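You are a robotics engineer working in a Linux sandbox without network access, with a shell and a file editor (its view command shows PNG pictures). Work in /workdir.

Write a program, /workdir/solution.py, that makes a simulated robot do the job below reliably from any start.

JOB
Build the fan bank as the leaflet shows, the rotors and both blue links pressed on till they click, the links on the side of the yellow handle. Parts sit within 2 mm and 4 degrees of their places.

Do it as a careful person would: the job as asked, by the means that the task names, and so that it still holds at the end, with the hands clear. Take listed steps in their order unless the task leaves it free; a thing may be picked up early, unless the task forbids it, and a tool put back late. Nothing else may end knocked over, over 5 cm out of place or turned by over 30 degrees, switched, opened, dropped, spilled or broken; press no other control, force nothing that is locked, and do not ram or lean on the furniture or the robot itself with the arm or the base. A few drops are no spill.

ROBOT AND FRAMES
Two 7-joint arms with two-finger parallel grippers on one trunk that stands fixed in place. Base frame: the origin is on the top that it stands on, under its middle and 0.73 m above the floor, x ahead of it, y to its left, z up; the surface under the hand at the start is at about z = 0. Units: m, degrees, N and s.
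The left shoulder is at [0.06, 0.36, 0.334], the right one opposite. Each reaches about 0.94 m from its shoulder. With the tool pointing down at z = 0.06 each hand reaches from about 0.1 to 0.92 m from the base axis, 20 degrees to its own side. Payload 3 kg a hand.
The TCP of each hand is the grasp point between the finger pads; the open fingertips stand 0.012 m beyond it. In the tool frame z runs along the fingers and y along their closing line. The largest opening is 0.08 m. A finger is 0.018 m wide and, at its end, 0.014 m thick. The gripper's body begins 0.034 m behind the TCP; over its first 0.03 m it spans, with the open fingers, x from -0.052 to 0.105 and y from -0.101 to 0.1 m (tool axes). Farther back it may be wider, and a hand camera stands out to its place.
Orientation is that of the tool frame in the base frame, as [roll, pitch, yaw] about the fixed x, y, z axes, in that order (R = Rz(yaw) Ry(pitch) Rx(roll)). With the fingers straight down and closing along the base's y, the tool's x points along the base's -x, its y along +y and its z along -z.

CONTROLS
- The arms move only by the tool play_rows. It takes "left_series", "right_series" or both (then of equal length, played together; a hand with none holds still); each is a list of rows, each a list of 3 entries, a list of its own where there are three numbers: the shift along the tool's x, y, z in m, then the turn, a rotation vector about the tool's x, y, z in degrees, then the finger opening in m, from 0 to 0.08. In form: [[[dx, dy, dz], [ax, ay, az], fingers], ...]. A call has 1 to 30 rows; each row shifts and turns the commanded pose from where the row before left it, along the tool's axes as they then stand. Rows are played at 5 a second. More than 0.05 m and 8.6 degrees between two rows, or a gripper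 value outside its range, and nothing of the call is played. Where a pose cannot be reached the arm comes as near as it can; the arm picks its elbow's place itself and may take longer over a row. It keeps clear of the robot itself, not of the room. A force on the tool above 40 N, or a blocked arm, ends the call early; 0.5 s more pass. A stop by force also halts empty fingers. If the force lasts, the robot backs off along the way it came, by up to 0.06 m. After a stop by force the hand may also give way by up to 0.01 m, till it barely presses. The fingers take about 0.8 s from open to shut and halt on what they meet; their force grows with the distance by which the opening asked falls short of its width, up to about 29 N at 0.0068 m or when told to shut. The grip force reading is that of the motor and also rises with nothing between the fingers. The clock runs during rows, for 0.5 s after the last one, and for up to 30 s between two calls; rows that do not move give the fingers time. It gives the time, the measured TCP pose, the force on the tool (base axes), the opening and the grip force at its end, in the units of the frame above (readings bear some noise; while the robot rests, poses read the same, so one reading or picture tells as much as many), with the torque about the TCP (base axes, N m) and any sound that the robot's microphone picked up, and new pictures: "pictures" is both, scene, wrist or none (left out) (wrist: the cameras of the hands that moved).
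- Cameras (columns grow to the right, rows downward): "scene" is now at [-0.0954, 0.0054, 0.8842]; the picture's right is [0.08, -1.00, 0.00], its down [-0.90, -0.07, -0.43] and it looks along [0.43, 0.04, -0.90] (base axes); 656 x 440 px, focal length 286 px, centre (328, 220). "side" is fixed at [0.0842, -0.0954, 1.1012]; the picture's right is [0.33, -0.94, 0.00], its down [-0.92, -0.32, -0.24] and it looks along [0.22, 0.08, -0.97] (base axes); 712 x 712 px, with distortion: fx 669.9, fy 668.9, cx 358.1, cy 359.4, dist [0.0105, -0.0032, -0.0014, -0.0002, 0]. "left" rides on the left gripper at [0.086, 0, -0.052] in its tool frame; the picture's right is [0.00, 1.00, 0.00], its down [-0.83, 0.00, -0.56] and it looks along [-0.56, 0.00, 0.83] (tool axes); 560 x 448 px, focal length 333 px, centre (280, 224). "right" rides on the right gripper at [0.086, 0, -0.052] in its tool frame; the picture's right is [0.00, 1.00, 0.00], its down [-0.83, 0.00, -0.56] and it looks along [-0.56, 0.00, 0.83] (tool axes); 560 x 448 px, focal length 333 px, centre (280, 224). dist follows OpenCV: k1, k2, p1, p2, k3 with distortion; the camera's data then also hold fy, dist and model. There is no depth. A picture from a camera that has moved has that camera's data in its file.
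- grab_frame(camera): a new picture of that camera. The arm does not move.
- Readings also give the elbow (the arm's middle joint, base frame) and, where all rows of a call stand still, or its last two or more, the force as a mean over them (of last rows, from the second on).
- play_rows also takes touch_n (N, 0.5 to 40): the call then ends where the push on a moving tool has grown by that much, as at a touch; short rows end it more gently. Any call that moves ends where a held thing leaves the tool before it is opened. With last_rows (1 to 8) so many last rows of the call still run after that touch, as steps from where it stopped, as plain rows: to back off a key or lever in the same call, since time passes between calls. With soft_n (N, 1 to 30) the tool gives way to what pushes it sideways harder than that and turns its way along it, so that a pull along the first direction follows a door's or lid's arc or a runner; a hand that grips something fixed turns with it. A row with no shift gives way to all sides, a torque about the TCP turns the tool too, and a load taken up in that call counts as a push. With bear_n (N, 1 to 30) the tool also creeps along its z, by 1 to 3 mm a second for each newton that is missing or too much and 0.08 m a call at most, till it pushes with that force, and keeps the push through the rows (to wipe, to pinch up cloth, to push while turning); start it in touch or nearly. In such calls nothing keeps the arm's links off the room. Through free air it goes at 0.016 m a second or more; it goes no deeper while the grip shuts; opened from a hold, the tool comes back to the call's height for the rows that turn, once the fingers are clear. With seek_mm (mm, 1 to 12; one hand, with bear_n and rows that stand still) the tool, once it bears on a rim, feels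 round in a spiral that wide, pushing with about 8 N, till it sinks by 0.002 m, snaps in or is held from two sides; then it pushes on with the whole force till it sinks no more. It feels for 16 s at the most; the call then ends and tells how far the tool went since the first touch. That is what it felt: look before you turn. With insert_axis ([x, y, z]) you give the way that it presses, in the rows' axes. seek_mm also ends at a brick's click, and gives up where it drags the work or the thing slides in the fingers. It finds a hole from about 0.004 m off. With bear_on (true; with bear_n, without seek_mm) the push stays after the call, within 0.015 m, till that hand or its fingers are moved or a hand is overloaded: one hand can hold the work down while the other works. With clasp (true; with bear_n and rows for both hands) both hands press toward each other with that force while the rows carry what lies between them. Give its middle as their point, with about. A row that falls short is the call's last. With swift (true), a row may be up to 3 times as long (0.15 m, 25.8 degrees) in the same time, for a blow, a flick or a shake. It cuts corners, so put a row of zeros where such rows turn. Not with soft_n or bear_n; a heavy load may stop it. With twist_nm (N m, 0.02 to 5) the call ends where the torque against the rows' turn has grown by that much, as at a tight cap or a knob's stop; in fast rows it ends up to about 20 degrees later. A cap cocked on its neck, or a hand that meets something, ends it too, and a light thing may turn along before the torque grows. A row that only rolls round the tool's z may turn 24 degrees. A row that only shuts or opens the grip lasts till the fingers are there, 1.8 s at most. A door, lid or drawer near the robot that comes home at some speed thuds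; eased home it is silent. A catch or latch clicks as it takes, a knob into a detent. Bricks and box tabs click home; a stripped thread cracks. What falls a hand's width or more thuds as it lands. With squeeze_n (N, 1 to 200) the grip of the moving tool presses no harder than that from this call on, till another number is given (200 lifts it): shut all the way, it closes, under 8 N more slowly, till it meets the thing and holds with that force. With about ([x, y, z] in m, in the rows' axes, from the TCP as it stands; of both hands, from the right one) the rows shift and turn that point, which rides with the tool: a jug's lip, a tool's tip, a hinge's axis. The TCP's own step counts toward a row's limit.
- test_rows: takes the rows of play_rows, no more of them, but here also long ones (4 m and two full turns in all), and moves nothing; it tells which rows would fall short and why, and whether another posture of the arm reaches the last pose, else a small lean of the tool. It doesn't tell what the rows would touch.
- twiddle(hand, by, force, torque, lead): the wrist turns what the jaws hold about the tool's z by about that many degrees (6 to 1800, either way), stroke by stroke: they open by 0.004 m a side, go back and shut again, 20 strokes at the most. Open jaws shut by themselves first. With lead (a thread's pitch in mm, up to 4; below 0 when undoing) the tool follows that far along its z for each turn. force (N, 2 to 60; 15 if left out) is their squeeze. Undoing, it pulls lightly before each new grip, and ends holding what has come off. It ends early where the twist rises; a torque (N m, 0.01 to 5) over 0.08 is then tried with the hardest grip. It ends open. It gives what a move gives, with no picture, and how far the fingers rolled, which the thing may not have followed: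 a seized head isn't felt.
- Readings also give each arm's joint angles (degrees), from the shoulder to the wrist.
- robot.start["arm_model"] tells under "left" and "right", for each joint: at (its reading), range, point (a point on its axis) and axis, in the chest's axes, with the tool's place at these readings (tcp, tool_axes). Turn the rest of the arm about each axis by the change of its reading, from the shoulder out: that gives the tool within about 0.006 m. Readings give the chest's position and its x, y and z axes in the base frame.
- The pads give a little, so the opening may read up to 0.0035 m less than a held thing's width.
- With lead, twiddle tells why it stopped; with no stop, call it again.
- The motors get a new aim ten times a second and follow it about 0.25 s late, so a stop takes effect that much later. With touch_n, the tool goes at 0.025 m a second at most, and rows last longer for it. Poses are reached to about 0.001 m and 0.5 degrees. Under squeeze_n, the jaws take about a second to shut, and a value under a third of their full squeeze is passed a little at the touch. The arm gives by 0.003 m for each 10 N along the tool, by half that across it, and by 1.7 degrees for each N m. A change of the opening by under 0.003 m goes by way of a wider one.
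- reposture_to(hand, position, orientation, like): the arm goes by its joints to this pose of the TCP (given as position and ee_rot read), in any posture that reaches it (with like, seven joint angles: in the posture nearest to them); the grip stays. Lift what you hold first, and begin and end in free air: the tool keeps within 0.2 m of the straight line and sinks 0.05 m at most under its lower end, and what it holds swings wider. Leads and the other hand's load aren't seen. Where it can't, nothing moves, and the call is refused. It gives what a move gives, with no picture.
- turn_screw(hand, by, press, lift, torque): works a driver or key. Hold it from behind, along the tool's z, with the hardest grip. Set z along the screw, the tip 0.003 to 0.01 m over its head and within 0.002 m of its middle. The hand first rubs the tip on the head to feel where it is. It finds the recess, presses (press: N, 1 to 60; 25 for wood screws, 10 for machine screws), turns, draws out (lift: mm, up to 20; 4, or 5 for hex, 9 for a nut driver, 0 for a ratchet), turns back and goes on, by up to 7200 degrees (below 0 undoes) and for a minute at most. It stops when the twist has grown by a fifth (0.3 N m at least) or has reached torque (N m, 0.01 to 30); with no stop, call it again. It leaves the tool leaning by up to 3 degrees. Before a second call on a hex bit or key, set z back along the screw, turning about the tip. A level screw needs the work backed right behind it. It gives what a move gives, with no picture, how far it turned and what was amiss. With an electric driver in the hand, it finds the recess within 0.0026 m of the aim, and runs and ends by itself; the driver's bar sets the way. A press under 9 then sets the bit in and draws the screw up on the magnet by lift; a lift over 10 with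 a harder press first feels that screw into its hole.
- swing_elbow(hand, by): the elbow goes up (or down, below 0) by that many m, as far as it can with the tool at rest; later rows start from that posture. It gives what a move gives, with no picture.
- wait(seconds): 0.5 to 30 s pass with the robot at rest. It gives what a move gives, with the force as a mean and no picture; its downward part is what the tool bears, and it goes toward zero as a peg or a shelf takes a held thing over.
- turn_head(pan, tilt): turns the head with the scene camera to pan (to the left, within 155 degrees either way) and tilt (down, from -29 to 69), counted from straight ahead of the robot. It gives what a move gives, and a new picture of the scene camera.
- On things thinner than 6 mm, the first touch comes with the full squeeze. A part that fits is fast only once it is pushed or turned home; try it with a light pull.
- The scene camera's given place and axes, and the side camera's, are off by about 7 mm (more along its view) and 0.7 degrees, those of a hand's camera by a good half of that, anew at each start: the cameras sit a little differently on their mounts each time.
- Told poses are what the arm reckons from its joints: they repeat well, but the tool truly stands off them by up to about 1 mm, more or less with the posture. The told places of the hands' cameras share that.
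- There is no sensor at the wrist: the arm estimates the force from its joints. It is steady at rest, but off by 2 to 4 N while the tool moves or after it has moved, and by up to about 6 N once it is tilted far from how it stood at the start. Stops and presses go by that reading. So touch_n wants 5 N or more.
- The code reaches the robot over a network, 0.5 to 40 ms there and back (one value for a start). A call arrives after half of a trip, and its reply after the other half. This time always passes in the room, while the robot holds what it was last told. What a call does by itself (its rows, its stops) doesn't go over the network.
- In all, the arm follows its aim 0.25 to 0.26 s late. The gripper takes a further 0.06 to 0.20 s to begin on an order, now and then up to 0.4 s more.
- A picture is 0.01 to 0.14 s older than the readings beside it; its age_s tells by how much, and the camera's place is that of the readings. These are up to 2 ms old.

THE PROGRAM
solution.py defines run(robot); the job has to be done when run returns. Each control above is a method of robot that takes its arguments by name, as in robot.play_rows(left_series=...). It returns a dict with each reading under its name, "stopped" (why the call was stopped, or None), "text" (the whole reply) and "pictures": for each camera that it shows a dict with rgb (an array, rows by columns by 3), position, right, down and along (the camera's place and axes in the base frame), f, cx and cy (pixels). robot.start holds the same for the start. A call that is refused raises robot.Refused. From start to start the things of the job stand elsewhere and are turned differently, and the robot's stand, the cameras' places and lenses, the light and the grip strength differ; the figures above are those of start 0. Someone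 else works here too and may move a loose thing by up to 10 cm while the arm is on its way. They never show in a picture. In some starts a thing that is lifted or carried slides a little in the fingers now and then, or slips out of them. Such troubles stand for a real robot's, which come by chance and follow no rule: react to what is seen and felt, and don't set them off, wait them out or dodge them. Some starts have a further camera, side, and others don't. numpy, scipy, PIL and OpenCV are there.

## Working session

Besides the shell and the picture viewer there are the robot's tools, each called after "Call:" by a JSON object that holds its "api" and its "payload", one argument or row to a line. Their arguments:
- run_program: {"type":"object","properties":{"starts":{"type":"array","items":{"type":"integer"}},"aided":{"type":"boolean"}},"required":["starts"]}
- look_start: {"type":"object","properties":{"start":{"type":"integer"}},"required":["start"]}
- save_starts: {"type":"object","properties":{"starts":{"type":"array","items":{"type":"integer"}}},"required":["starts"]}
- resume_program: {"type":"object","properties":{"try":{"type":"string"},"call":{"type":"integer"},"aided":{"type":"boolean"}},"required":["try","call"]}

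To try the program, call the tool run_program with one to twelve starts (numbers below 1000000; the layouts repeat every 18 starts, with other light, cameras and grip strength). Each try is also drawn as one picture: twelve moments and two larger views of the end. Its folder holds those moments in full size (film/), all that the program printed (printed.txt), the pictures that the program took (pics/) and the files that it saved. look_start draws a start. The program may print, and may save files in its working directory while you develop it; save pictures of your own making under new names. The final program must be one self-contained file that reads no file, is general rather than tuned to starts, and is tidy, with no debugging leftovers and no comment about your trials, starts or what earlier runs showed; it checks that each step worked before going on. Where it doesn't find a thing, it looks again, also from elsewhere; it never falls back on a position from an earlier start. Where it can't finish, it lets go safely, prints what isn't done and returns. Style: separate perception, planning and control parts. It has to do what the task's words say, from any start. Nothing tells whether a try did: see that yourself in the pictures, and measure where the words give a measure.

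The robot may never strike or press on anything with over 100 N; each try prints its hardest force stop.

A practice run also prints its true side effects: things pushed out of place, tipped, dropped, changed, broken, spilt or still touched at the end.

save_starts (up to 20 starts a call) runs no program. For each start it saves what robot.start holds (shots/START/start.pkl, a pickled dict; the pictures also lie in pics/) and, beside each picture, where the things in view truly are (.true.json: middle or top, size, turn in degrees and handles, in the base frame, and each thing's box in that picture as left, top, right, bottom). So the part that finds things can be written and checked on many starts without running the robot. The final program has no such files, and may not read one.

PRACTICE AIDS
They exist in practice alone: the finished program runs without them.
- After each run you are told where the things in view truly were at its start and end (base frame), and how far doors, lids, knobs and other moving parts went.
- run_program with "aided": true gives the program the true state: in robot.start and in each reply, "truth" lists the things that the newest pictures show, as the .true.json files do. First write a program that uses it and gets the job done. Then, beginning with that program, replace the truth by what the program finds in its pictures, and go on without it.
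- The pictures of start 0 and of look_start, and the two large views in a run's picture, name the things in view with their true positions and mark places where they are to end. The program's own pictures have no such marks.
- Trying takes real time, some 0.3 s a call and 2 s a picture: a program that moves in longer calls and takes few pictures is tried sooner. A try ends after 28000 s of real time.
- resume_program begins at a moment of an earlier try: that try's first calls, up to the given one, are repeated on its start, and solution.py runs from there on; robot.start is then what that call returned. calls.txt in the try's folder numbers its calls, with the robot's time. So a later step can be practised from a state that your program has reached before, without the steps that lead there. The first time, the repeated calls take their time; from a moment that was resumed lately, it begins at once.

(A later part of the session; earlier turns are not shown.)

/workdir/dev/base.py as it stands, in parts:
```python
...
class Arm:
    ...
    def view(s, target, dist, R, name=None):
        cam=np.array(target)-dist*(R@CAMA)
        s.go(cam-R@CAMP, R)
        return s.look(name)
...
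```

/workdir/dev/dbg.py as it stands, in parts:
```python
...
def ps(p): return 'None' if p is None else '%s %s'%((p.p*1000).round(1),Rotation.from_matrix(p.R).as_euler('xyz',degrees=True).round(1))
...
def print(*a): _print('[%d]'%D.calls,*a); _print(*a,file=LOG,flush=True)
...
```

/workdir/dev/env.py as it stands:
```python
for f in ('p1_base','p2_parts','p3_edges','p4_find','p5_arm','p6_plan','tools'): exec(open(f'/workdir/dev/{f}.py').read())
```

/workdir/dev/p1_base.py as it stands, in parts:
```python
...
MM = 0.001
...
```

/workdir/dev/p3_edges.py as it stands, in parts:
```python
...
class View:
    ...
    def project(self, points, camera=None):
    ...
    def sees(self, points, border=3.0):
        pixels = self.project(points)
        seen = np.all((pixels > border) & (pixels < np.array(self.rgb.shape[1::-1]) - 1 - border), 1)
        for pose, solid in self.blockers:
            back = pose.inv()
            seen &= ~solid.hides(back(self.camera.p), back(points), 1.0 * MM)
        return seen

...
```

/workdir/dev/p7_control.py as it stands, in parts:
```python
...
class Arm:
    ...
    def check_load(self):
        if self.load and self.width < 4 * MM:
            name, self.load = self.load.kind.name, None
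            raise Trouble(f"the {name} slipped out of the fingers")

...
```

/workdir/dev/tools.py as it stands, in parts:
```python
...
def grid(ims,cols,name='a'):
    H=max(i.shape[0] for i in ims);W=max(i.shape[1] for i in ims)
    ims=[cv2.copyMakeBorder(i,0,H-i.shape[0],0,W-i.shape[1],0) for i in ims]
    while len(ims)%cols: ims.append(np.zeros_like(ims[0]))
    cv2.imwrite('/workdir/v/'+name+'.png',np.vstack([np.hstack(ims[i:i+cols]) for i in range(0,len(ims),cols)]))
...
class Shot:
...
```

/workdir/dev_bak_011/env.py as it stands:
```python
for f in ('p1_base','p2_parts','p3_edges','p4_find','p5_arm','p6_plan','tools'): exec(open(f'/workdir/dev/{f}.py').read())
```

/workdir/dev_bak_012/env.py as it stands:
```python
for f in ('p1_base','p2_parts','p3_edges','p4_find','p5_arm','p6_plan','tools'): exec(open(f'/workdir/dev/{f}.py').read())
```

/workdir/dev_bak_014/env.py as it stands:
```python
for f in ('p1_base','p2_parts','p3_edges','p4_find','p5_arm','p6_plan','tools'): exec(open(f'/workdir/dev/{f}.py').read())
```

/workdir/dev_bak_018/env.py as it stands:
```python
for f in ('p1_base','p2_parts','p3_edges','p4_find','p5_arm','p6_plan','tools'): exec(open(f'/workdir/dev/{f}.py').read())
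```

```bash
cd /workdir; sed -n 170,226p runs/021_start501/log.txt | cut -c1-200; for s in 505 507 508 510 511; do echo == $s;  grep -E "DROP" runs/021_start$s/log.txt | tail -1;  grep -E "TRUTH" runs/021_start$s/log.txt | tail -1; grep -E "stock" runs/021_start$s/log.txt | tail -3; done
```

```text
[425 494s]     grasp True 25.5 8.3
[432 503s] DROP link bank [-77.8  50.9  68.5] [  0.1   0.1 -91.9]
dropped on purpose
[436 507s] v73 stock L(480,-326,18/t90)
[436 507s]    TRUTH [('link', [483, -328, 19], 90), ('link', [281, 57, 41], 107)]
[440 512s] v74 stock L(480,-326,18/t90)
[440 512s] PLAN link [ 480.5 -327.    18.5] [90.   0.  66.1] right cost 2.6 lean 45 open 37 stand [ -4  28   2 118  15  77  12]
[449 525s]   v75 measure link [ 479.9 -326.5   18.5] [90.   0.  66.2] d[-0.6  0.4 -0. ] [-0. -0.  0.] 0.86   TRUE [ 483. -328.   19.] y66.0 t90
[453 530s]     sink to 41.3 F7 left 0.2 F [-0.2  0.5  3.2]
[454 530s]   v76 measure link None None 0.01 
[454 530s]   v76 follow link None None 0.01 
the link is not where it was seen
[458 534s] v77 stock L(438,-363,21/t0)
[458 534s]    TRUTH [('link', [437, -364, 19], 90), ('link', [281, 57, 41], 107)]
[461 538s] v78 stock L(433,-363,18/t90)
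[461 538s] PLAN link [ 433.7 -363.    18.5] [90.  -0.  66.2] right cost 2.0 lean 45 open 37 stand [ -6  23  -1 128  13  74   8]
[464 540s]   v79 measure link [ 433.5 -362.7   18.5] [90.  -0.  66.5] d[-0.1  0.3 -0. ] [-0.  -0.   0.3] 0.83   TRUE [ 437. -364.   19.] y66.0 t90
[468 545s]     sink to 41.3 F7 left 0.1 F [-1.7 -0.2  1.1]
[469 545s]   v80 follow link [ 433.7 -363.    18.4] [90.   0.  66.3] d[ 0.1 -0.3 -0.1] [ 0.   0.  -0.2] 0.80   TRUE [ 437. -364.   19.] y66.0 t90
[473 549s]     sink to 30.0 F7 left -0.7 F [0.  0.2 1.9]
[474 551s]     grasp True 25.5 8.4
[476 553s]   v81 hold d[-0.  -0.3  0. ] [ 0.  -1.  -0.2] 0.80
[484 561s]   v82 hold d[0.1 0.  0.1] [-0.3 -0.6  0.1] 0.95
[484 561s]   v82 stand d[-0.4 -0.3  0.3] [0.1 0.1 0.2] 0.88
[488 566s]     sink to 47.8 F7 left -0.2 F [-1.9  2.1  2. ]
[489 566s]   v83 hold d[-0. -0.  0.] [-0.  -0.8  0.1] 0.95
[489 566s]   v83 stand d[ 0.1  0.3 -0.1] [-0.  0. -0.] 0.76
[494 571s]     sink to 35.3 F7 left 1.8 F [-0.8  2.   7.3]
[502 582s] v84 stock L(464,-209,21/t0)
[502 582s] PLAN link [ 464.7 -209.3   22. ] [ -0.   -0.  -89.6] right cost 0.4 lean 0 open 37 seat [ 22  10  -1 150   1  19  20]
[506 588s]   v85 measure link [ 464.3 -209.6   22. ] [ -0.   0. -90.] d[-0.3 -0.3 -0. ] [ 0.   0.  -0.4] 0.89   TRUE [ 465. -209.   25.] y90.0 t0
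[507 590s]     sink to 50.5 F7 left -0.8 F [0.1 0.3 1. ]
[508 590s]   v86 follow link [ 464.1 -209.5   21.9] [ -0.   -0.  -89.8] d[-0.2  0.1 -0.1] [-0.   0.   0.3] 0.84   TRUE [ 465. -209.   25.] y90.0 t0
[512 594s]     sink to 36.4 F7 left -0.1 F [-1.7  0.7  1.1]
[513 596s]     grasp True 25.5 9.2
[515 598s]   v87 hold d[-0.1 -0.2 -0.1] [0.4 0.6 0. ] 0.98
[521 602s]   v88 hold d[-0. -0. -0.] [0.1 0.2 0. ] 0.99
[521 602s]   v88 carrier d[-0.6 -0.2  0.1] [ 0.   0.2 -0.2] 0.84
[525 606s]     sink to 71.7 F7 left -0.6 F [-0.8  2.1  2.3]
[527 607s]   v89 hold d[-0.  -0.   0.1] [-0.3 -0.4  0.1] 0.98
[527 607s]   v89 carrier d[ 0.1 -0.1 -0.1] [-0. -0. -0.] 0.81
[531 612s]    ! play_rows heard: snap
[532 613s]     sink to 56.1 F7 left 5.1 F [-0.7  2.1  2.1]
[532 613s]     pressed link left 0.0 d[0.  0.1 0. ] [ 0.   0.3 -0.4]
[535 615s]   v90 carrier d[-0.2  0.2 -0.1] [0. 0. 0.] 0.82
[535 615s]   v90 measure link [258.5 -61.9  47. ] [ 0.  -0.  89.8] d[ 0.3 -0.2  0.1] [-0.1 -0.1 -0.1] 0.92   TRUE [259. -62.  50.] y90.0 t0
[535 615s]   SEATED link 0
[538 619s] v91 stock 
[541 621s] v92 stock 
[545 626s] v93 stock L(283,49,51/t90)
[548 630s] v94 stock 
the link is not where it was seen
[551 633s] v95 stock L(279,52,51/t90)
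[551 633s]    TRUTH [('link', [259, -62, 50], 0), ('link', [281, 57, 41], 107)]
[554 637s] v96 stock 
the link is not where it was seen
[557 641s] v97 stock L(269,59,54/t0)
== 505
[495 613s] DROP link gap [ 161.  -239.4   66.5] [  89.8   -0.1 -121.4]
[535 688s]    TRUTH [('link', [259, -231, 42], 92), ('link', [535, -384, 6], 90)]
[532 679s] v93 stock L(532,-383,4/t89)
[535 688s] v94 stock L(532,-384,4/t89)
[538 691s] v95 stock L(532,-383,4/t90)
== 507
[679 826s] DROP link bank [-42.4 -42.8  66.5] [  90.    -0.2 -103.8]
[823 1011s]    TRUTH [('link', [280, -46, 42], 156), ('link', [259, -62, 50], 0)]
[829 1017s] v152 stock 
[832 1021s] v153 stock L(281,-49,46/t0)
[835 1025s] v154 stock 
== 508
[471 557s] DROP link rail [ 77.1 -94.4  68.8] [  -0.2   -0.2 -108.3]
[785 1040s]    TRUTH [('link', [259, -162, 50], 0), ('link', [262, -23, 41], 157)]
[817 1077s] v155 stock 
[820 1080s] v156 stock L(270,-33,64/t152)
[823 1090s] v157 stock L(264,-29,56/t53)
== 510
[988 1347s] DROP link bank [ -69.3 -125.6   66.4] [ 90.1  -0.2 124.1]
[1028 1451s]    TRUTH [('link', [259, -162, 50], 0), ('link', [286, -237, 40], 68)]
[1025 1448s] v163 stock 
[1028 1451s] v164 stock L(282,-238,51/t90)
[1031 1454s] v165 stock 
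== 511
[829 1010s] DROP link bank [-74.7 -48.9  69.5] [ 0.1  0.  90.5]
[883 1078s]    TRUTH [('link', [258, -12, 50], 0), ('link', [292, -23, 41], 156)]
[880 1074s] v153 stock 
[883 1078s] v154 stock L(285,-23,59/t90)
[886 1081s] v155 stock 
```

```bash
cd /workdir; cat > dev/t_x.py <<'E'
exec(open('/workdir/dev/env.py').read())
cases=[('501',96),('503',None),('505',None),('507',154),('508',155),('510',165),('511',155)]
ims=[]
for s,n in cases:
    run='021_start'+s
    N=len(glob.glob(f'runs/{run}/v*.pkl'))
    best=None
    for k in range(N,max(N-60,0),-1):
        sh=Shot(run,k)
        T=[t for t in sh.d['truth'] or [] if 'link' in t['name'] and 30<t['centre'][2]*1000<47]
        if not T: continue
        c=np.array(T[0]['centre'])
        if sh.view.sees(c[None],30)[0]:
            d=np.linalg.norm(c-sh.view.camera.p)
            if best is None or d<best[0]-0.01: best=(d,k,c,T[0])
    d,k,c,t=best; sh=Shot(run,k); print(s,k,d,t)
    px=sh.view.project(c[None])[0]
    im=cv2.getRectSubPix(sh.view.rgb[...,::-1].copy(),(170,170),tuple(map(float,px)))
    ims.append(cv2.resize(im,None,fx=2.2,fy=2.2,interpolation=cv2.INTER_CUBIC))
grid(ims,4)
E
python dev/t_x.py
```

```text
501 83 0.11507786024076479 {'name': 'blue link', 'centre': [0.466, -0.21, 0.037], 'size': [0.026, 0.009, 0.02], 'yaw': 90.0, 'tilt': 14, 'foot_top_z': [0.026, 0.047]}
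503 158 0.16029451210665877 {'name': 'blue link', 'centre': [0.328, -0.129, 0.037], 'size': [0.026, 0.009, 0.02], 'yaw': 65.0, 'tilt': 103, 'foot_top_z': [0.027, 0.048]}
505 73 0.16014081888818243 {'name': 'blue link', 'centre': [0.259, -0.231, 0.042], 'size': [0.026, 0.009, 0.02], 'yaw': -180.0, 'tilt': 92, 'foot_top_z': [0.029, 0.055]}
507 95 0.10520604243845405 {'name': 'blue link', 'centre': [0.465, -0.258, 0.037], 'size': [0.026, 0.009, 0.02], 'yaw': 90.0, 'tilt': 14, 'foot_top_z': [0.026, 0.047]}
508 130 0.12244547536050714 {'name': 'blue link', 'centre': [0.262, -0.023, 0.041], 'size': [0.026, 0.009, 0.02], 'yaw': 94.0, 'tilt': 157, 'foot_top_z': [0.027, 0.055]}
510 134 0.11027430479473481 {'name': 'blue link', 'centre': [0.38, -0.401, 0.034], 'size': [0.026, 0.009, 0.02], 'yaw': -38.0, 'tilt': 129, 'foot_top_z': [0.017, 0.051]}
511 130 0.11450018879543561 {'name': 'blue link', 'centre': [0.464, -0.21, 0.036], 'size': [0.026, 0.009, 0.02], 'yaw': 90.0, 'tilt': 15, 'foot_top_z': [0.026, 0.047]}
```

View /workdir/v/a.png

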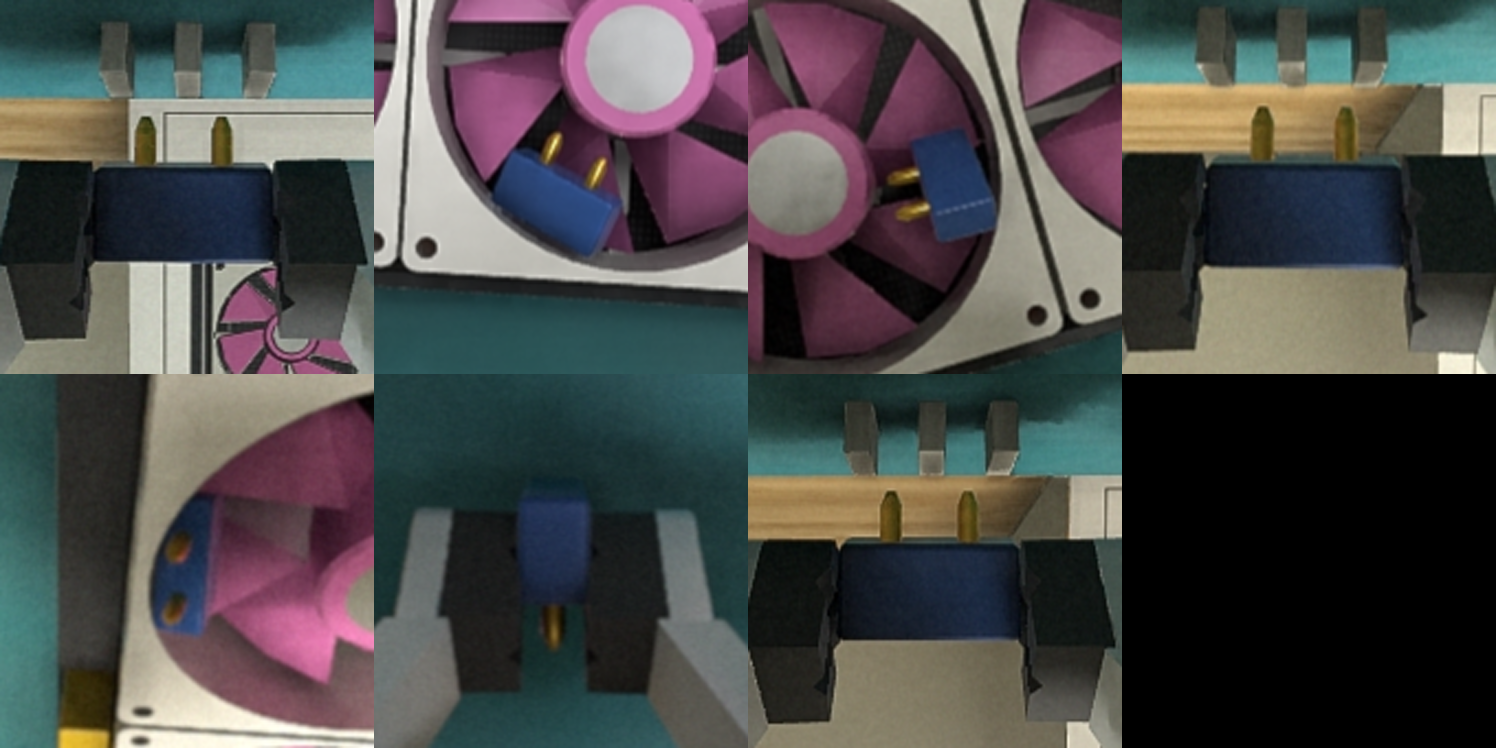

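```bash
cd /workdir; for r in runs/01[4-9]_* runs/02[01]_*; do f=$r/log.txt; [ -f $f ] || f=$r/printed.txt; n=$(grep -c "slipped" $f); [ $n -gt 0 ] && echo "$r: $(grep -h slipped $f | sed 's/ slipped out of the fingers//; s/the //' | tr '\n' ',')"; done; ls runs/020_start400; cat runs/020_start400/printed.txt | head
```

```text
runs/014_start108: housing,
runs/014_start109: rotor,
runs/014_start111: housing,
runs/014_start119: link,
runs/016_start1: housing,rotor,
runs/016_start109: rotor,
runs/016_start2: dust filter,
runs/017_start200: housing,link,
runs/017_start207: rotor,
runs/017_start208: housing,
runs/017_start210: rotor,link,
runs/019_start300: rotor,
runs/019_start305: housing,rotor,
runs/019_start308: housing,rotor,
runs/019_start311: dust filter,
runs/020_start400: housing,link,
runs/020_start401: dust filter,housing,link,link,link,
runs/020_start402: rotor,rotor,link,link,
runs/020_start404: housing,rotor,
runs/020_start407: housing,
runs/020_start411: dust filter,housing,link,
runs/021_start500: link,link,
runs/021_start502: housing,housing,rotor,link,
runs/021_start503: housing,link,link,
runs/021_start509: dust filter,dust filter,housing,link,link,
runs/021_start511: link,link,link,
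calls.txt
film
film.png
pics
printed.txt
solution.py
the housing slipped out of the fingers
the link slipped out of the fingers
there is no way to take the link
there is no way to take the link
there is no way to take the link
the link is not where it was seen
the link is not where it was seen
the link is not where it was seen
there is no way to take the link
the link is not where it was seen
```

```bash
cd /workdir; for r in runs/01[4-9]_* runs/021_*; do f=$r/log.txt; [ -f $f ] || continue; if grep -q "link slipped" $f; then echo "== $r"; grep -B5 -A2 "link slipped" $f | cut -c1-170; fi; done | head -150
```

```text
== runs/014_start119
[388 454s]     sink to 41.3 F7 left -0.1 F [-2.  -2.2  1.3]
[389 454s]   v65 measure link [ 428.4 -271.8   18.5] [  90.    -0.  -149.3] d[-0.1 -0.2  0. ] [-0.  -0.  -0.2] 0.80   TRUE [ 426. -270.   19.] y-149.0 t90
[394 459s]     sink to 30.0 F7 left 0.8 F [-0.2 -1.6  1.2]
[395 461s]     grasp True 25.0 42.0
[397 463s]   v66 hold d[ 0.2 -0.1  0.5] [-0.  -0.9 -0.2] 0.76
the link slipped out of the fingers
[405 473s] v67 stock 
[408 476s] v68 stock 
== runs/017_start200
[475 539s]   v79 follow link [ 207.9 -501.9    6.8] [  0.   -0.  -86.5] d[ 0.7  0.  -0.3] [-0.  -0.  -0.1] 0.93   TRUE [ 207. -502.   10.] y93.0 t0
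[480 543s]     sink to 28.2 F7 left -0.3 F [-0.6 -0.7  2.4]
[481 545s]     grasp True 25.4 8.1
[483 547s]   v80 hold d[-0.  -0.2  0.2] [0.2 1.1 0.1] 0.98
[486 552s]    ! reposture_to heard: thud | stopped (right hand): the held thing left the tool; the commanded pose is now the measured one
the link slipped out of the fingers
[493 560s] v81 stock L(535,-372,12/t90)
[497 564s] v82 stock L(535,-372,13/t90)
== runs/017_start210
[432 481s]   v72 follow link [ 464.9 -161.    21.8] [ -0.   -0.  -89.5] d[ 0.4 -0.1 -0.1] [-0.   0.  -0.2] 0.88   TRUE [ 465. -161.   25.] y91.0 t0
[437 486s]     sink to 36.3 F7 left -0.1 F [-0.6 -0.7  0.7]
[438 488s]     grasp True 25.7 10.4
[439 490s]    ! play_rows stopped in row 7 (left hand): the held thing left the tool; the commanded pose is now the measured one
[440 490s]   v73 hold d[-0.1  0.   8.4] [ 0.1 -6.5 -0.3] 0.63
the link slipped out of the fingers
[445 495s] v74 stock L(292,-332,20/t0) L(293,-339,6/t0) L(464,-161,21/t0)
[449 500s] v75 stock L(292,-332,20/t0) L(293,-339,6/t0) L(464,-161,21/t0)
== runs/021_start500
[343 419s]     sink to 41.3 F7 left -0.1 F [ 2.  -0.6  0.3]
[344 419s]   v62 follow link [ 341.  -438.6   18.4] [ 90.    0.  -35.6] d[-0.  -0.1 -0.1] [ 0.   0.  -0.1] 0.82   TRUE [ 339. -441.   19.] y-35.0 t90
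[345 420s]     sink to 29.9 F7 left -0.3 F [ 1.7 -1.4  0.6]
[346 422s]     grasp True 25.5 11.3
[350 428s]    ! reposture_to stopped (right hand): the held thing left the tool; the commanded pose is now the measured one
the link slipped out of the fingers
[356 434s] v63 stock L(455,-460,26/t179) L(492,-371,18/t89)
[356 434s]    TRUTH [('link', [456, -460, 24], 180), ('link', [496, -371, 19], 90)]
--
[624 804s]     sink to 41.3 F7 left 0.5 F [ 0.6 -0.5  1.4]
[625 804s]   v106 follow link [ 378.7 -405.    18.5] [ 90.   -0.  133.9] d[-0.4 -0.1 -0. ] [ 0.  -0.   0.5] 0.85   TRUE [ 382. -402.   19.] y134.0 t90
[629 808s]     sink to 30.0 F7 left -0.0 F [-0.8 -0.7 -0.5]
[630 810s]     grasp True 25.5 10.2
[632 813s]    ! reposture_to stopped (left hand): the held thing left the tool; the commanded pose is now the measured one
the link slipped out of the fingers
[641 824s] v107 stock L(381,-402,26/t179) L(465,-183,22/t49)
[641 824s]    TRUTH [('link', [472, -179, 19], 90), ('link', [381, -402, 24], 180)]
== runs/021_start502
[397 473s]   v72 follow link [ 504.3 -267.7   18.3] [ 90.   -0.  -37.8] d[-0.3 -0.2 -0.2] [ 0.  -0.   0.3] 0.82   TRUE [ 503. -270.   19.] y-38.0 t90
[399 475s]     sink to 27.0 F7 left -0.4 F [-0.1 -0.2 -1.3]
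[400 476s]     grasp True 25.7 8.3
[402 478s]   v73 hold d[0.1 0.1 0.1] [-0.3 -1.1  0.5] 0.96
[409 487s]    ! reposture_to stopped (left hand): the held thing left the tool; the commanded pose is now the measured one
the link slipped out of the fingers
[414 492s] v74 stock L(526,-330,7/t0) L(400,-340,18/t90)
[414 492s]    TRUTH [('link', [527, -330, 10], 0), ('link', [402, -337, 19], 90)]
== runs/021_start503
[518 686s]     sink to 13.3 F7 left -1.0 F [-1.5 -2.4  1.7]
[519 688s]     grasp True 25.8 9.3
[521 690s]   v87 hold d[ 0.  0. -0.] [0.1 1.5 0.1] 0.87
[526 696s]    ! play_rows stopped in row 1 (right hand): the held thing left the tool; the commanded pose is now the measured one
[527 696s]   v88 hold None 0.00
the link slipped out of the fingers
[533 706s] v89 stock L(205,-143,20/t46) L(384,-404,13/t0)
[533 706s]    TRUTH [('link', [388, -405, 19], 90), ('link', [201, -149, 10], 45)]
--
[675 939s]   v115 follow link [ 382.9 -408.5   18.4] [90.   0.  66.4] d[ 0.2  0.3 -0.1] [0.  0.  0.3] 0.77   TRUE [ 386. -410.   19.] y67.0 t90
[679 943s]     sink to 29.9 F7 left 0.2 F [-1. -3.  1.]
[680 945s]     grasp True 25.8 9.3
[682 947s]   v116 hold d[-0.1 -0.1 -0.1] [ 0.1 -0.5 -0.2] 0.82
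[688 956s]    ! reposture_to stopped (right hand): the held thing left the tool; the commanded pose is now the measured one
the link slipped out of the fingers
[695 964s] v117 stock L(427,-375,26/t179)
[695 964s]    TRUTH [('link', [328, -129, 38], 103), ('link', [428, -375, 24], 180)]
== runs/021_start509
[482 597s]     sink to 50.9 F7 left -0.6 F [0.2 1.7 0.1]
[483 597s]   v86 follow link [ 505.5 -371.6   20.8] [ 0.  -0.  79.5] d[-0.  -0.3 -0.2] [0.  0.  0.2] 0.94   TRUE [ 506. -371.   24.] y80.0 t0
[487 601s]     sink to 36.7 F7 left -0.1 F [ 0.8 -0.4  0.6]
[488 603s]     grasp True 25.8 7.9
[490 606s]    ! reposture_to stopped (right hand): the held thing left the tool; the commanded pose is now the measured one
the link slipped out of the fingers
[495 612s] v87 stock L(695,-384,4/t89) L(506,-427,18/t90)
[495 612s]    TRUTH [('link', [695, -386, 5], 90), ('link', [505, -425, 19], 90)]
--
[581 731s]   v100 follow link [277.5 -83.5  51.2] [  89.8    0.  -164.5] d[ 0.3 -0.3 -0. ] [ 0.1 -0.   0.9] 0.88   TRUE [276. -80.  52.] y-165.0 t90
[585 735s]     sink to 62.9 F7 left 0.2 F [ 0.3 -0.6  1.8]
[586 737s]     grasp True 25.8 8.1
[588 738s]   v101 hold d[0.2 0.  0.3] [-0.2  1.4 -0.1] 0.97
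[597 748s]    ! play_rows stopped in row 1 (left hand): the held thing left the tool; the commanded pose is now the measured one
the link slipped out of the fingers
[602 754s] v102 stock L(695,-384,4/t89) L(467,-305,31/t34)
[602 754s]    TRUTH [('link', [695, -386, 5], 90), ('link', [467, -310, 25], 0)]
== runs/021_start511
[347 424s]     sink to 26.9 F7 left -0.0 F [ 0.3 -1.1  0.2]
[348 426s]     grasp True 25.8 7.6
[350 428s]   v63 hold d[ 0.   0.  -0.1] [-0.  -0.4 -0. ] 0.99
[357 434s]   v64 hold d[-0.3  0.   4.3] [-1.  -0.9  0.2] 0.95
[361 440s]    ! play_rows stopped in row 10 (left hand): the held thing left the tool; the commanded pose is now the measured one
the link slipped out of the fingers
[367 446s] v65 stock L(474,-279,18/t90) L(382,-306,18/t90)
[367 446s]    TRUTH [('link', [385, -304, 19], 90), ('link', [477, -278, 19], 90)]
--
[535 655s]   v92 follow link [ 388.6 -247.5   18.4] [ 90.   -0.  -45.4] d[ 0.4 -0.  -0.1] [ 0. -0. -0.] 0.78   TRUE [ 386. -250.   19.] y134.0 t90
[539 659s]     sink to 29.9 F7 left 0.9 F [-1.  -1.2  0.2]
[540 661s]     grasp True 25.8 8.6
[541 663s]    ! play_rows stopped in row 7 (right hand): the held thing left the tool; the commanded pose is now the measured one
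[542 663s]   v93 hold d[-2.8  0.1  3.2] [-0.1  0.1  0.1] 0.58
the link slipped out of the fingers
[549 672s] v94 stock L(387,-247,18/t90) L(475,-279,18/t90)
[549 672s]    TRUTH [('link', [385, -250, 19], 90), ('link', [477, -278, 19], 90)]
--
[566 693s]   v97 follow link [ 386.7 -247.6   18.4] [ 90.   -0.  -46.2] d[ 0.1  0.2 -0.1] [ 0.  -0.  -0.1] 0.79   TRUE [ 385. -250.   19.] y134.0 t90
[567 694s]     sink to 29.9 F7 left -0.1 F [-0.4 -0.5  1.2]
[568 696s]     grasp True 25.8 7.7
[570 698s]   v98 hold d[-0.1 -0.1 -0. ] [ 0.3 -0.6 -0.1] 0.88
[576 706s]    ! reposture_to stopped (left hand): the held thing left the tool; the commanded pose is now the measured one
the link slipped out of the fingers
[581 711s] v99 stock L(488,-185,18/t90) L(475,-280,18/t90)
[581 711s]    TRUTH [('link', [486, -184, 19], 90), ('link', [477, -278, 19], 90)]
```

```bash
cd /workdir; sed -n 484,496p runs/021_start509/calls.txt | cut -c1-330; ls runs/021_start509 | grep -v "^v" ; ls runs/021_start509/pics | head -3
```

```text
484 597.7 s play_rows
485 598.4 s play_rows
486 599.2 s play_rows
487 600.9 s play_rows
488 602.6 s play_rows
489 604.5 s play_rows
490 606.5 s reposture_to
491 607.6 s play_rows
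492 608.7 s play_rows
493 611.0 s reposture_to
494 611.7 s play_rows
495 611.7 s grab_frame
496 615.3 s reposture_to
calls.txt
film
film.png
log.txt
pics
printed.txt
solution.py
000_left.json
000_left.png
000_right.json
```

```bash
cd /workdir; grep -l "carrier has moved" runs/*/printed.txt | head; cat dev/t_gap.py dev/t_plan.py dev/t_route.py; echo; sed -n 179,190p runs/021_start500/log.txt | cut -c1-200; echo; tail -42 runs/021_start504/log.txt | head -24| cut -c1-200
```

```text
exec(open('/workdir/dev/t_plan.py').read().split("if __name__")[0])
def case(s,c,R,name,leaf=0):
    bench,arms=setup(s); bench.loose=[]; bench.fitted=[(k,i) for k in KINDS[:3] for i in range(len(k.seats))]
    bench.leaflet_on_board=bench.leaflet_on_board.shifted(leaf*MM*X)
    for a in arms: a.planner.set_room(bench.large_things())
    part=Part(LINK,Pose(c,R)@Pose([0,0,-0.003])); bench.loose.append(part)
    t0=time.time(); m=plan_move({a:0 for a in arms},bench,part)
    if not m.arm: print(name,'NONE %.1fs'%(time.time()-t0)); return
    t=part.pose@m.grip.tool; th=bench.small_things(part,part.pose.p)
    print(name,m.arm.side,'cost %.1f bias %.1f'%(m.cost,m.grip.bias),'tool',ps(t),'w %.1f open %.1f'%(m.grip.width*1000,m.grip.opening*1000),m.goals[0].place,'gap %.1f tip %.1f'%(th.distance(t(finger_points(m.grip.opening))).min()*1000,t(finger_points(m.grip.opening))[:,2].min()*1000),'%.1fs'%(time.time()-t0),flush=True)
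if __name__=='__main__':
  for leaf in (0,-5):
    case(15,[0.522+leaf/2000,-0.03,0.0045],turn(Z,97)@turn(X,90),'411',leaf)
    case(15,[0.522+leaf/2000,-0.03,0.0045],turn(Z,-90)@turn(X,90),'411b',leaf)
    case(4,[0.516,-0.302,0.014],turn(Z,177)@turn(Y,-35)@turn(X,90),'400',leaf)
    case(4,[0.516,-0.202,0.014],turn(Z,177)@turn(Y,-35)@turn(X,90),'400b',leaf)
  case(4,[0.45,-0.40,0.027],turn(Z,17)@turn(Y,90),'end')
  case(4,[0.45,-0.40,0.024],turn(Z,17)@turn(X,180),'head')
  case(4,[0.516,-0.202,0.010],turn(Z,90),'upright in gap')
  case(4,[0.516,-0.202,0.010],turn(Z,90)@turn(X,180),'head in gap')
  case(4,[0.32,-0.115,0.043],turn(Z,90)@turn(X,90),'on blades')
for f in ('p1_base','p2_parts','p3_edges','p4_find','p5_arm','p6_plan','tools'): exec(open(f'/workdir/dev/{f}.py').read())
class A:
    def __init__(s,side,pl): s.side,s.planner,s.joints=side,pl,PARKED
def setup(s):
    d=load(f'/workdir/shots/{s}/start.pkl'); T=truth(s); chest=Pose(d['chest position'],np.array(d['chest axes']).T)
    C={k:Chain(d['arm_model'][k],chest) for k in ('left','right')}
    B=[t for t in T if 'board' in t['name']][0]['centre']; L=[t for t in T if 'leaflet' in t['name']][0]['centre']
    bench=Bench(level([B[0],B[1],0.014]),level([L[0]-0.095-B[0],L[1]-B[1],0]))
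    for t in T:
        c=np.array(t['centre'])
        if 'housing' in t['name']: bench.loose.append(Part(HOUSING,level([c[0],c[1],0.039],t['yaw'])))
        if 'rotor' in t['name']: bench.loose.append(Part(ROTOR,level(c+[0,0,0.010],t['yaw'])))
        if 'filter' in t['name']: P=level([c[0],c[1],0.026],t['yaw']+90); bench.loose.append(Part(FILTER,P@Pose([0.006,0,0])))
        if 'link' in t['name']:
            if t['tilt']: c[2]-=0.0005
            P=Pose(c,turn(Z,t['yaw'])@turn(X,t['tilt'])); bench.loose.append(Part(LINK,P@Pose([0,0,-0.003])))
    arms=[A('left',Planner(C['left'],C['right'])),A('right',Planner(C['right'],C['left']))]
    for a in arms: a.planner.set_room(bench.large_things())
    return bench,arms
if __name__=='__main__':
  for s in map(int,sys.argv[1:]):
    bench,arms=setup(s); line='%2d'%s; t0=time.time(); act=None
    for kind in KINDS:
        line+=' '+kind.name.split()[-1][0].upper()+':'
        for it in range(8):
            if not bench.open_seats(kind): break
            part=bench.loose_of(kind)[0]; m=plan_move({a:0.3*(a is not act) for a in arms},bench,part)
            if not m.arm: line+=' NONE'; bench.loose.remove(part); bench.fitted.append((kind,bench.open_seats(kind)[0])); continue
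            act=m.arm; c,g,q=choose_goal(m.arm.planner,bench,part,m.grip,m.goals,m.posture)
            tool=part.pose@m.grip.tool; lean=np.degrees(np.arcsin(tool.R[2,0]))
            line+=' %s%.1f'%(m.arm.side[0],m.cost)+('/%d'%round(lean) if abs(lean)>1 else '')+('*' if abs(m.posture[4])>1.8 else '')+{'seat':'','stand':'>st','spot':'>SPOT'}[g.place]
            if g.place=='seat': bench.loose.remove(part); bench.fitted.append((kind,g.index))
            else: part.pose=g.pose if g.place=='spot' else g.frame
    print(line,'%.0fs'%(time.time()-t0),flush=True)
exec(open('/workdir/dev/t_plan.py').read().split("if __name__")[0])
def survey(arm,q0,q1,hand,way):
    qs=np.vstack([np.linspace(a,b,20) for a,b in zip([q0]+way[:-1],way)])
    p,R=arm.planner.chain.tool_of(arm.planner.chain.frames(qs))
    a,b=p[0,:2],p[-1,:2]; t=np.clip((p[:,:2]-a)@(b-a)/max((b-a)@(b-a),1e-9),0,1)
    dev=np.linalg.norm(p[:,:2]-a-t[:,None]*(b-a),axis=1).max()
    return dev,p[:,2].max(),np.degrees(np.abs(q1-q0).max()),np.linalg.norm(np.diff(p,axis=0),axis=1).sum(),np.linalg.norm(b-a)
def routes(s,router):
    bench,arms=setup(s); act=None; out=[]
    for kind in KINDS:
        for it in range(8):
            if not bench.open_seats(kind): break
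            part=bench.loose_of(kind)[0]; m=plan_move({a:0.3*(a is not act) for a in arms},bench,part)
            if not m.arm: bench.loose.remove(part); bench.fitted.append((kind,bench.open_seats(kind)[0])); continue
            act=m.arm; pl=act.planner
            hand=Hand(m.grip.width,m.grip.tool.inv()(kind.points()))
            low=part.pose@m.grip.tool; q=m.posture[None]
            for z in np.linspace(pl.chain.pose(m.posture).p[2],hand.hover(low).p[2],5): q=pl.chain.track(q,low.raised(z-low.p[2]))[0]
            q0=q[0]
            c,g,q1=choose_goal(pl,bench,part,m.grip,m.goals,q0)
            way=router(pl,q0,q1,hand); act.joints=q1
            out.append((s,kind.name,act.side,g.place,q0,q1,hand,way and survey(act,q0,q1,hand,way),way and len(way),m.cost))
            if g.place=='seat': bench.loose.remove(part); bench.fitted.append((kind,g.index))
            else: part.pose=g.pose if g.place=='spot' else g.frame
    return out
if __name__=='__main__':
    for s in map(int,sys.argv[2:]):
        for s,n,side,place,q0,q1,hand,r,k,c in routes(s,eval(sys.argv[1])):
            if r is None or r[0]>0.03 or r[1]>0.14: print(s,n,side,place,'cost %.1f'%c,r and 'dev %.0f top %.0f dq %.0f len %.0f/%.0f'%(r[0]*1000,r[1]*1000,r[2],r[3]*1000,r[4]*1000),k,np.degrees(q0).round().astype(int),np.degrees(q1).round().astype(int),flush=True)

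[452 564s] DROP link rail [107.8 -91.3  66.3] [ 89.6   0.1 175.3]
dropped on purpose
[457 569s] v79 stock L(492,-371,18/t89) L(471,-175,18/t90)
[457 569s]    TRUTH [('link', [472, -179, 19], 90), ('link', [496, -371, 19], 90)]
[462 576s] v80 stock L(492,-371,18/t89) L(471,-175,18/t90)
there is no way to take the link
[465 585s] v81 stock L(492,-371,18/t89) L(471,-176,18/t89)
[465 585s]    TRUTH [('link', [472, -179, 19], 90), ('link', [496, -371, 19], 90)]
[469 591s] v82 stock L(471,-176,18/t89) L(493,-371,18/t90)
[469 591s] PLAN link [ 493.1 -371.1   18.5] [ 90.    0.  100.5] right cost 3.6 lean 0 open 37 spot [ -5  12   3 148  -2  20 -10]
[478 622s]   v83 measure link [ 493.2 -371.6   18.5] [ 90.    0.  100.2] d[ 0.1 -0.6 -0. ] [ 0.  -0.  -0.3] 0.85   TRUE [ 496. -371.   19.] y100.0 t90
[482 627s]     sink to 38.5 F7 left 0.5 F [ 1.6 -1.1  0.2]

[938 1144s]   v159 measure link [361.5  17.6  21.3] [ 4.5 -0.1 90.4] d[-1.  -0.3  0.3] [ 0.   4.5 -0.6] 0.80   TRUE [363.  18.  24.] y-89.0 t3
[942 1148s]     sink to 52.8 F7 left -0.4 F [-0.6  0.6 -0.7]
[943 1148s]   v160 measure link [366.7  17.3  14.1] [ 0.1 -0.  90.8] d[ 5.2 -0.3 -7.2] [-0.  -4.5  0.5] 0.64   TRUE [363.  18.  24.] y-89.0 t3
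[943 1148s]   v160 follow link [366.7  17.3  14.1] [ 0.1 -0.  90.8] d[ 5.2 -0.3 -7.2] [-0.  -4.5  0.5] 0.64   TRUE [363.  18.  24.] y-89.0 t3
the link has moved
[947 1152s] v161 stock L(365,13,23/t44)
[947 1152s]    TRUTH [('link', [363, 18, 24], 3), ('link', [259, -62, 50], 0)]
[950 1161s] v162 stock L(362,18,21/t0)
[950 1161s] PLAN link [362.7  18.1  21. ] [  0.   -0.  -89.3] left cost 2.1 lean 19 open 37 seat [ 33  17  11 135  16  43  32]
[953 1165s]   v163 measure link [361.7  17.7  21.2] [ -3.9  -0.  -89.7] d[-1.  -0.4  0.2] [-0.   3.9 -0.4] 0.80   TRUE [363.  18.  24.] y-89.0 t3
[957 1170s]     sink to 52.6 F7 left 0.6 F [-0.1 -1.   1.4]
[958 1170s]   v164 measure link [366.7  17.4  14.1] [ -0.1  -0.  -89.4] d[ 5.  -0.4 -7.1] [ 0.  -3.8  0.3] 0.68   TRUE [363.  18.  24.] y-89.0 t3
[958 1170s]   v164 follow link [366.7  17.4  14.1] [ -0.1  -0.  -89.4] d[ 5.  -0.4 -7.1] [ 0.  -3.8  0.3] 0.68   TRUE [363.  18.  24.] y-89.0 t3
the link has moved
[958 1170s] Traceback (most recent call last):
  File "solution.py", line 1885, in work
    self.move(self.next_part(kind))
    ~~~~~~~~~^^^^^^^^^^^^^^^^^^^^^^
  File "solution.py", line 1911, in move
    self.take(part, plan.grip)
    ~~~~~~~~~^^^^^^^^^^^^^^^^^
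  File "solution.py", line 1966, in take
    raise Trouble(f"the {part.kind.name} has moved")
<run_path>.Trouble: the link has moved
```

```bash
cd /workdir; cat > dev/t_x.py <<'E'
exec(open('/workdir/dev/env.py').read())
cases=[('500',80,(472,-179,19)),('502',None,(526,-201,9)),('504',163,(363,18,24)),('504',164,(363,18,24)),('505',93,(535,-384,6)),('506',None,(102,-25,5)),('509',None,(695,-386,5)),('503',None,(201,-149,10))]
ims=[]
for s,n,c in cases:
    run='021_start'+s; c=np.array(c)*MM
    N=len(glob.glob(f'runs/{run}/v*.pkl'))
    best=None
    for k in ([n] if n else range(N,max(N-90,0),-1)):
        sh=Shot(run,k)
        T=[t for t in sh.d['truth'] or [] if 'link' in t['name'] and np.linalg.norm(t['centre']-c)<0.005]
        if not T: continue
        if sh.view.sees(c[None],30)[0]:
            d=np.linalg.norm(c-sh.view.camera.p)
            if best is None or d<best[0]-0.01: best=(d,k,c,T[0])
    d,k,c,t=best; sh=Shot(run,k); print(s,k,'%.2f'%d,t,'board',ps(sh.bench.board),'leaf',ps(sh.bench.leaflet_on_board))
    px=sh.view.project(c[None])[0]
    im=cv2.getRectSubPix(sh.view.rgb[...,::-1].copy(),(170,170),tuple(map(float,px)))
    ims.append(cv2.resize(im,None,fx=2.2,fy=2.2,interpolation=cv2.INTER_CUBIC))
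grid(ims,4)
E
python dev/t_x.py
```

```text
500 80 0.16 {'name': 'blue link', 'centre': [0.472, -0.179, 0.019], 'size': [0.026, 0.009, 0.02], 'yaw': -3.0, 'tilt': 90, 'foot_top_z': [0.014, 0.023]} board [ 359.5 -115.3   14. ] [ 0.   0.  -0.1] leaf [173.5  25.3 -14. ] [ 0.   0.  -0.8]
502 99 0.18 {'name': 'blue link', 'centre': [0.526, -0.201, 0.009], 'size': [0.026, 0.009, 0.02], 'yaw': 59.0, 'tilt': 47, 'foot_top_z': [-0.005, 0.023]} board [359.9 -14.8  14. ] [ 0.   0.  -0.1] leaf [175.5   0.3 -14. ] [ 0.   0.  -0.1]
504 163 0.16 {'name': 'blue link', 'centre': [0.363, 0.018, 0.024], 'size': [0.026, 0.009, 0.02], 'yaw': -89.0, 'tilt': 3, 'foot_top_z': [0.014, 0.034]} board [360.5 -16.   14. ] [ 0.   0.  -0.4] leaf [175.8  -0.  -14. ] [ 0.   0.  -0.2]
504 164 0.13 {'name': 'blue link', 'centre': [0.363, 0.018, 0.024], 'size': [0.026, 0.009, 0.02], 'yaw': -89.0, 'tilt': 3, 'foot_top_z': [0.014, 0.034]} board [360.5 -16.   14. ] [ 0.   0.  -0.4] leaf [175.8  -0.  -14. ] [ 0.   0.  -0.2]
505 93 0.17 {'name': 'blue link', 'centre': [0.535, -0.384, 0.006], 'size': [0.026, 0.009, 0.02], 'yaw': 86.0, 'tilt': 90, 'foot_top_z': [0.0, 0.013]} board [ 309.8 -164.4   14. ] [0.  0.  0.1] leaf [175.2   0.5 -14. ] [ 0.   0.  -0.6]
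506 112 0.17 {'name': 'blue link', 'centre': [0.102, -0.025, 0.005], 'size': [0.026, 0.009, 0.02], 'yaw': -5.0, 'tilt': 90, 'foot_top_z': [0.0, 0.009]} board [310.  -64.8  14. ] [0.  0.  0.1] leaf [175.    0.8 -14. ] [ 0.   0.  -0.2]
509 151 0.18 {'name': 'blue link', 'centre': [0.695, -0.386, 0.005], 'size': [0.026, 0.009, 0.02], 'yaw': 164.0, 'tilt': 90, 'foot_top_z': [0.0, 0.009]} board [ 360.3 -115.1   14. ] [ 0.   0.  -0.1] leaf [174.9   0.1 -14. ] [ 0.   0.  -0.5]
503 106 0.12 {'name': 'blue link', 'centre': [0.201, -0.149, 0.01], 'size': [0.026, 0.009, 0.02], 'yaw': 108.0, 'tilt': 45, 'foot_top_z': [-0.005, 0.024]} board [ 359.7 -114.9   14. ] [ 0.   0.  -0.1] leaf [171.9  18.  -14. ] [ 0.   0.  -1.3]
```

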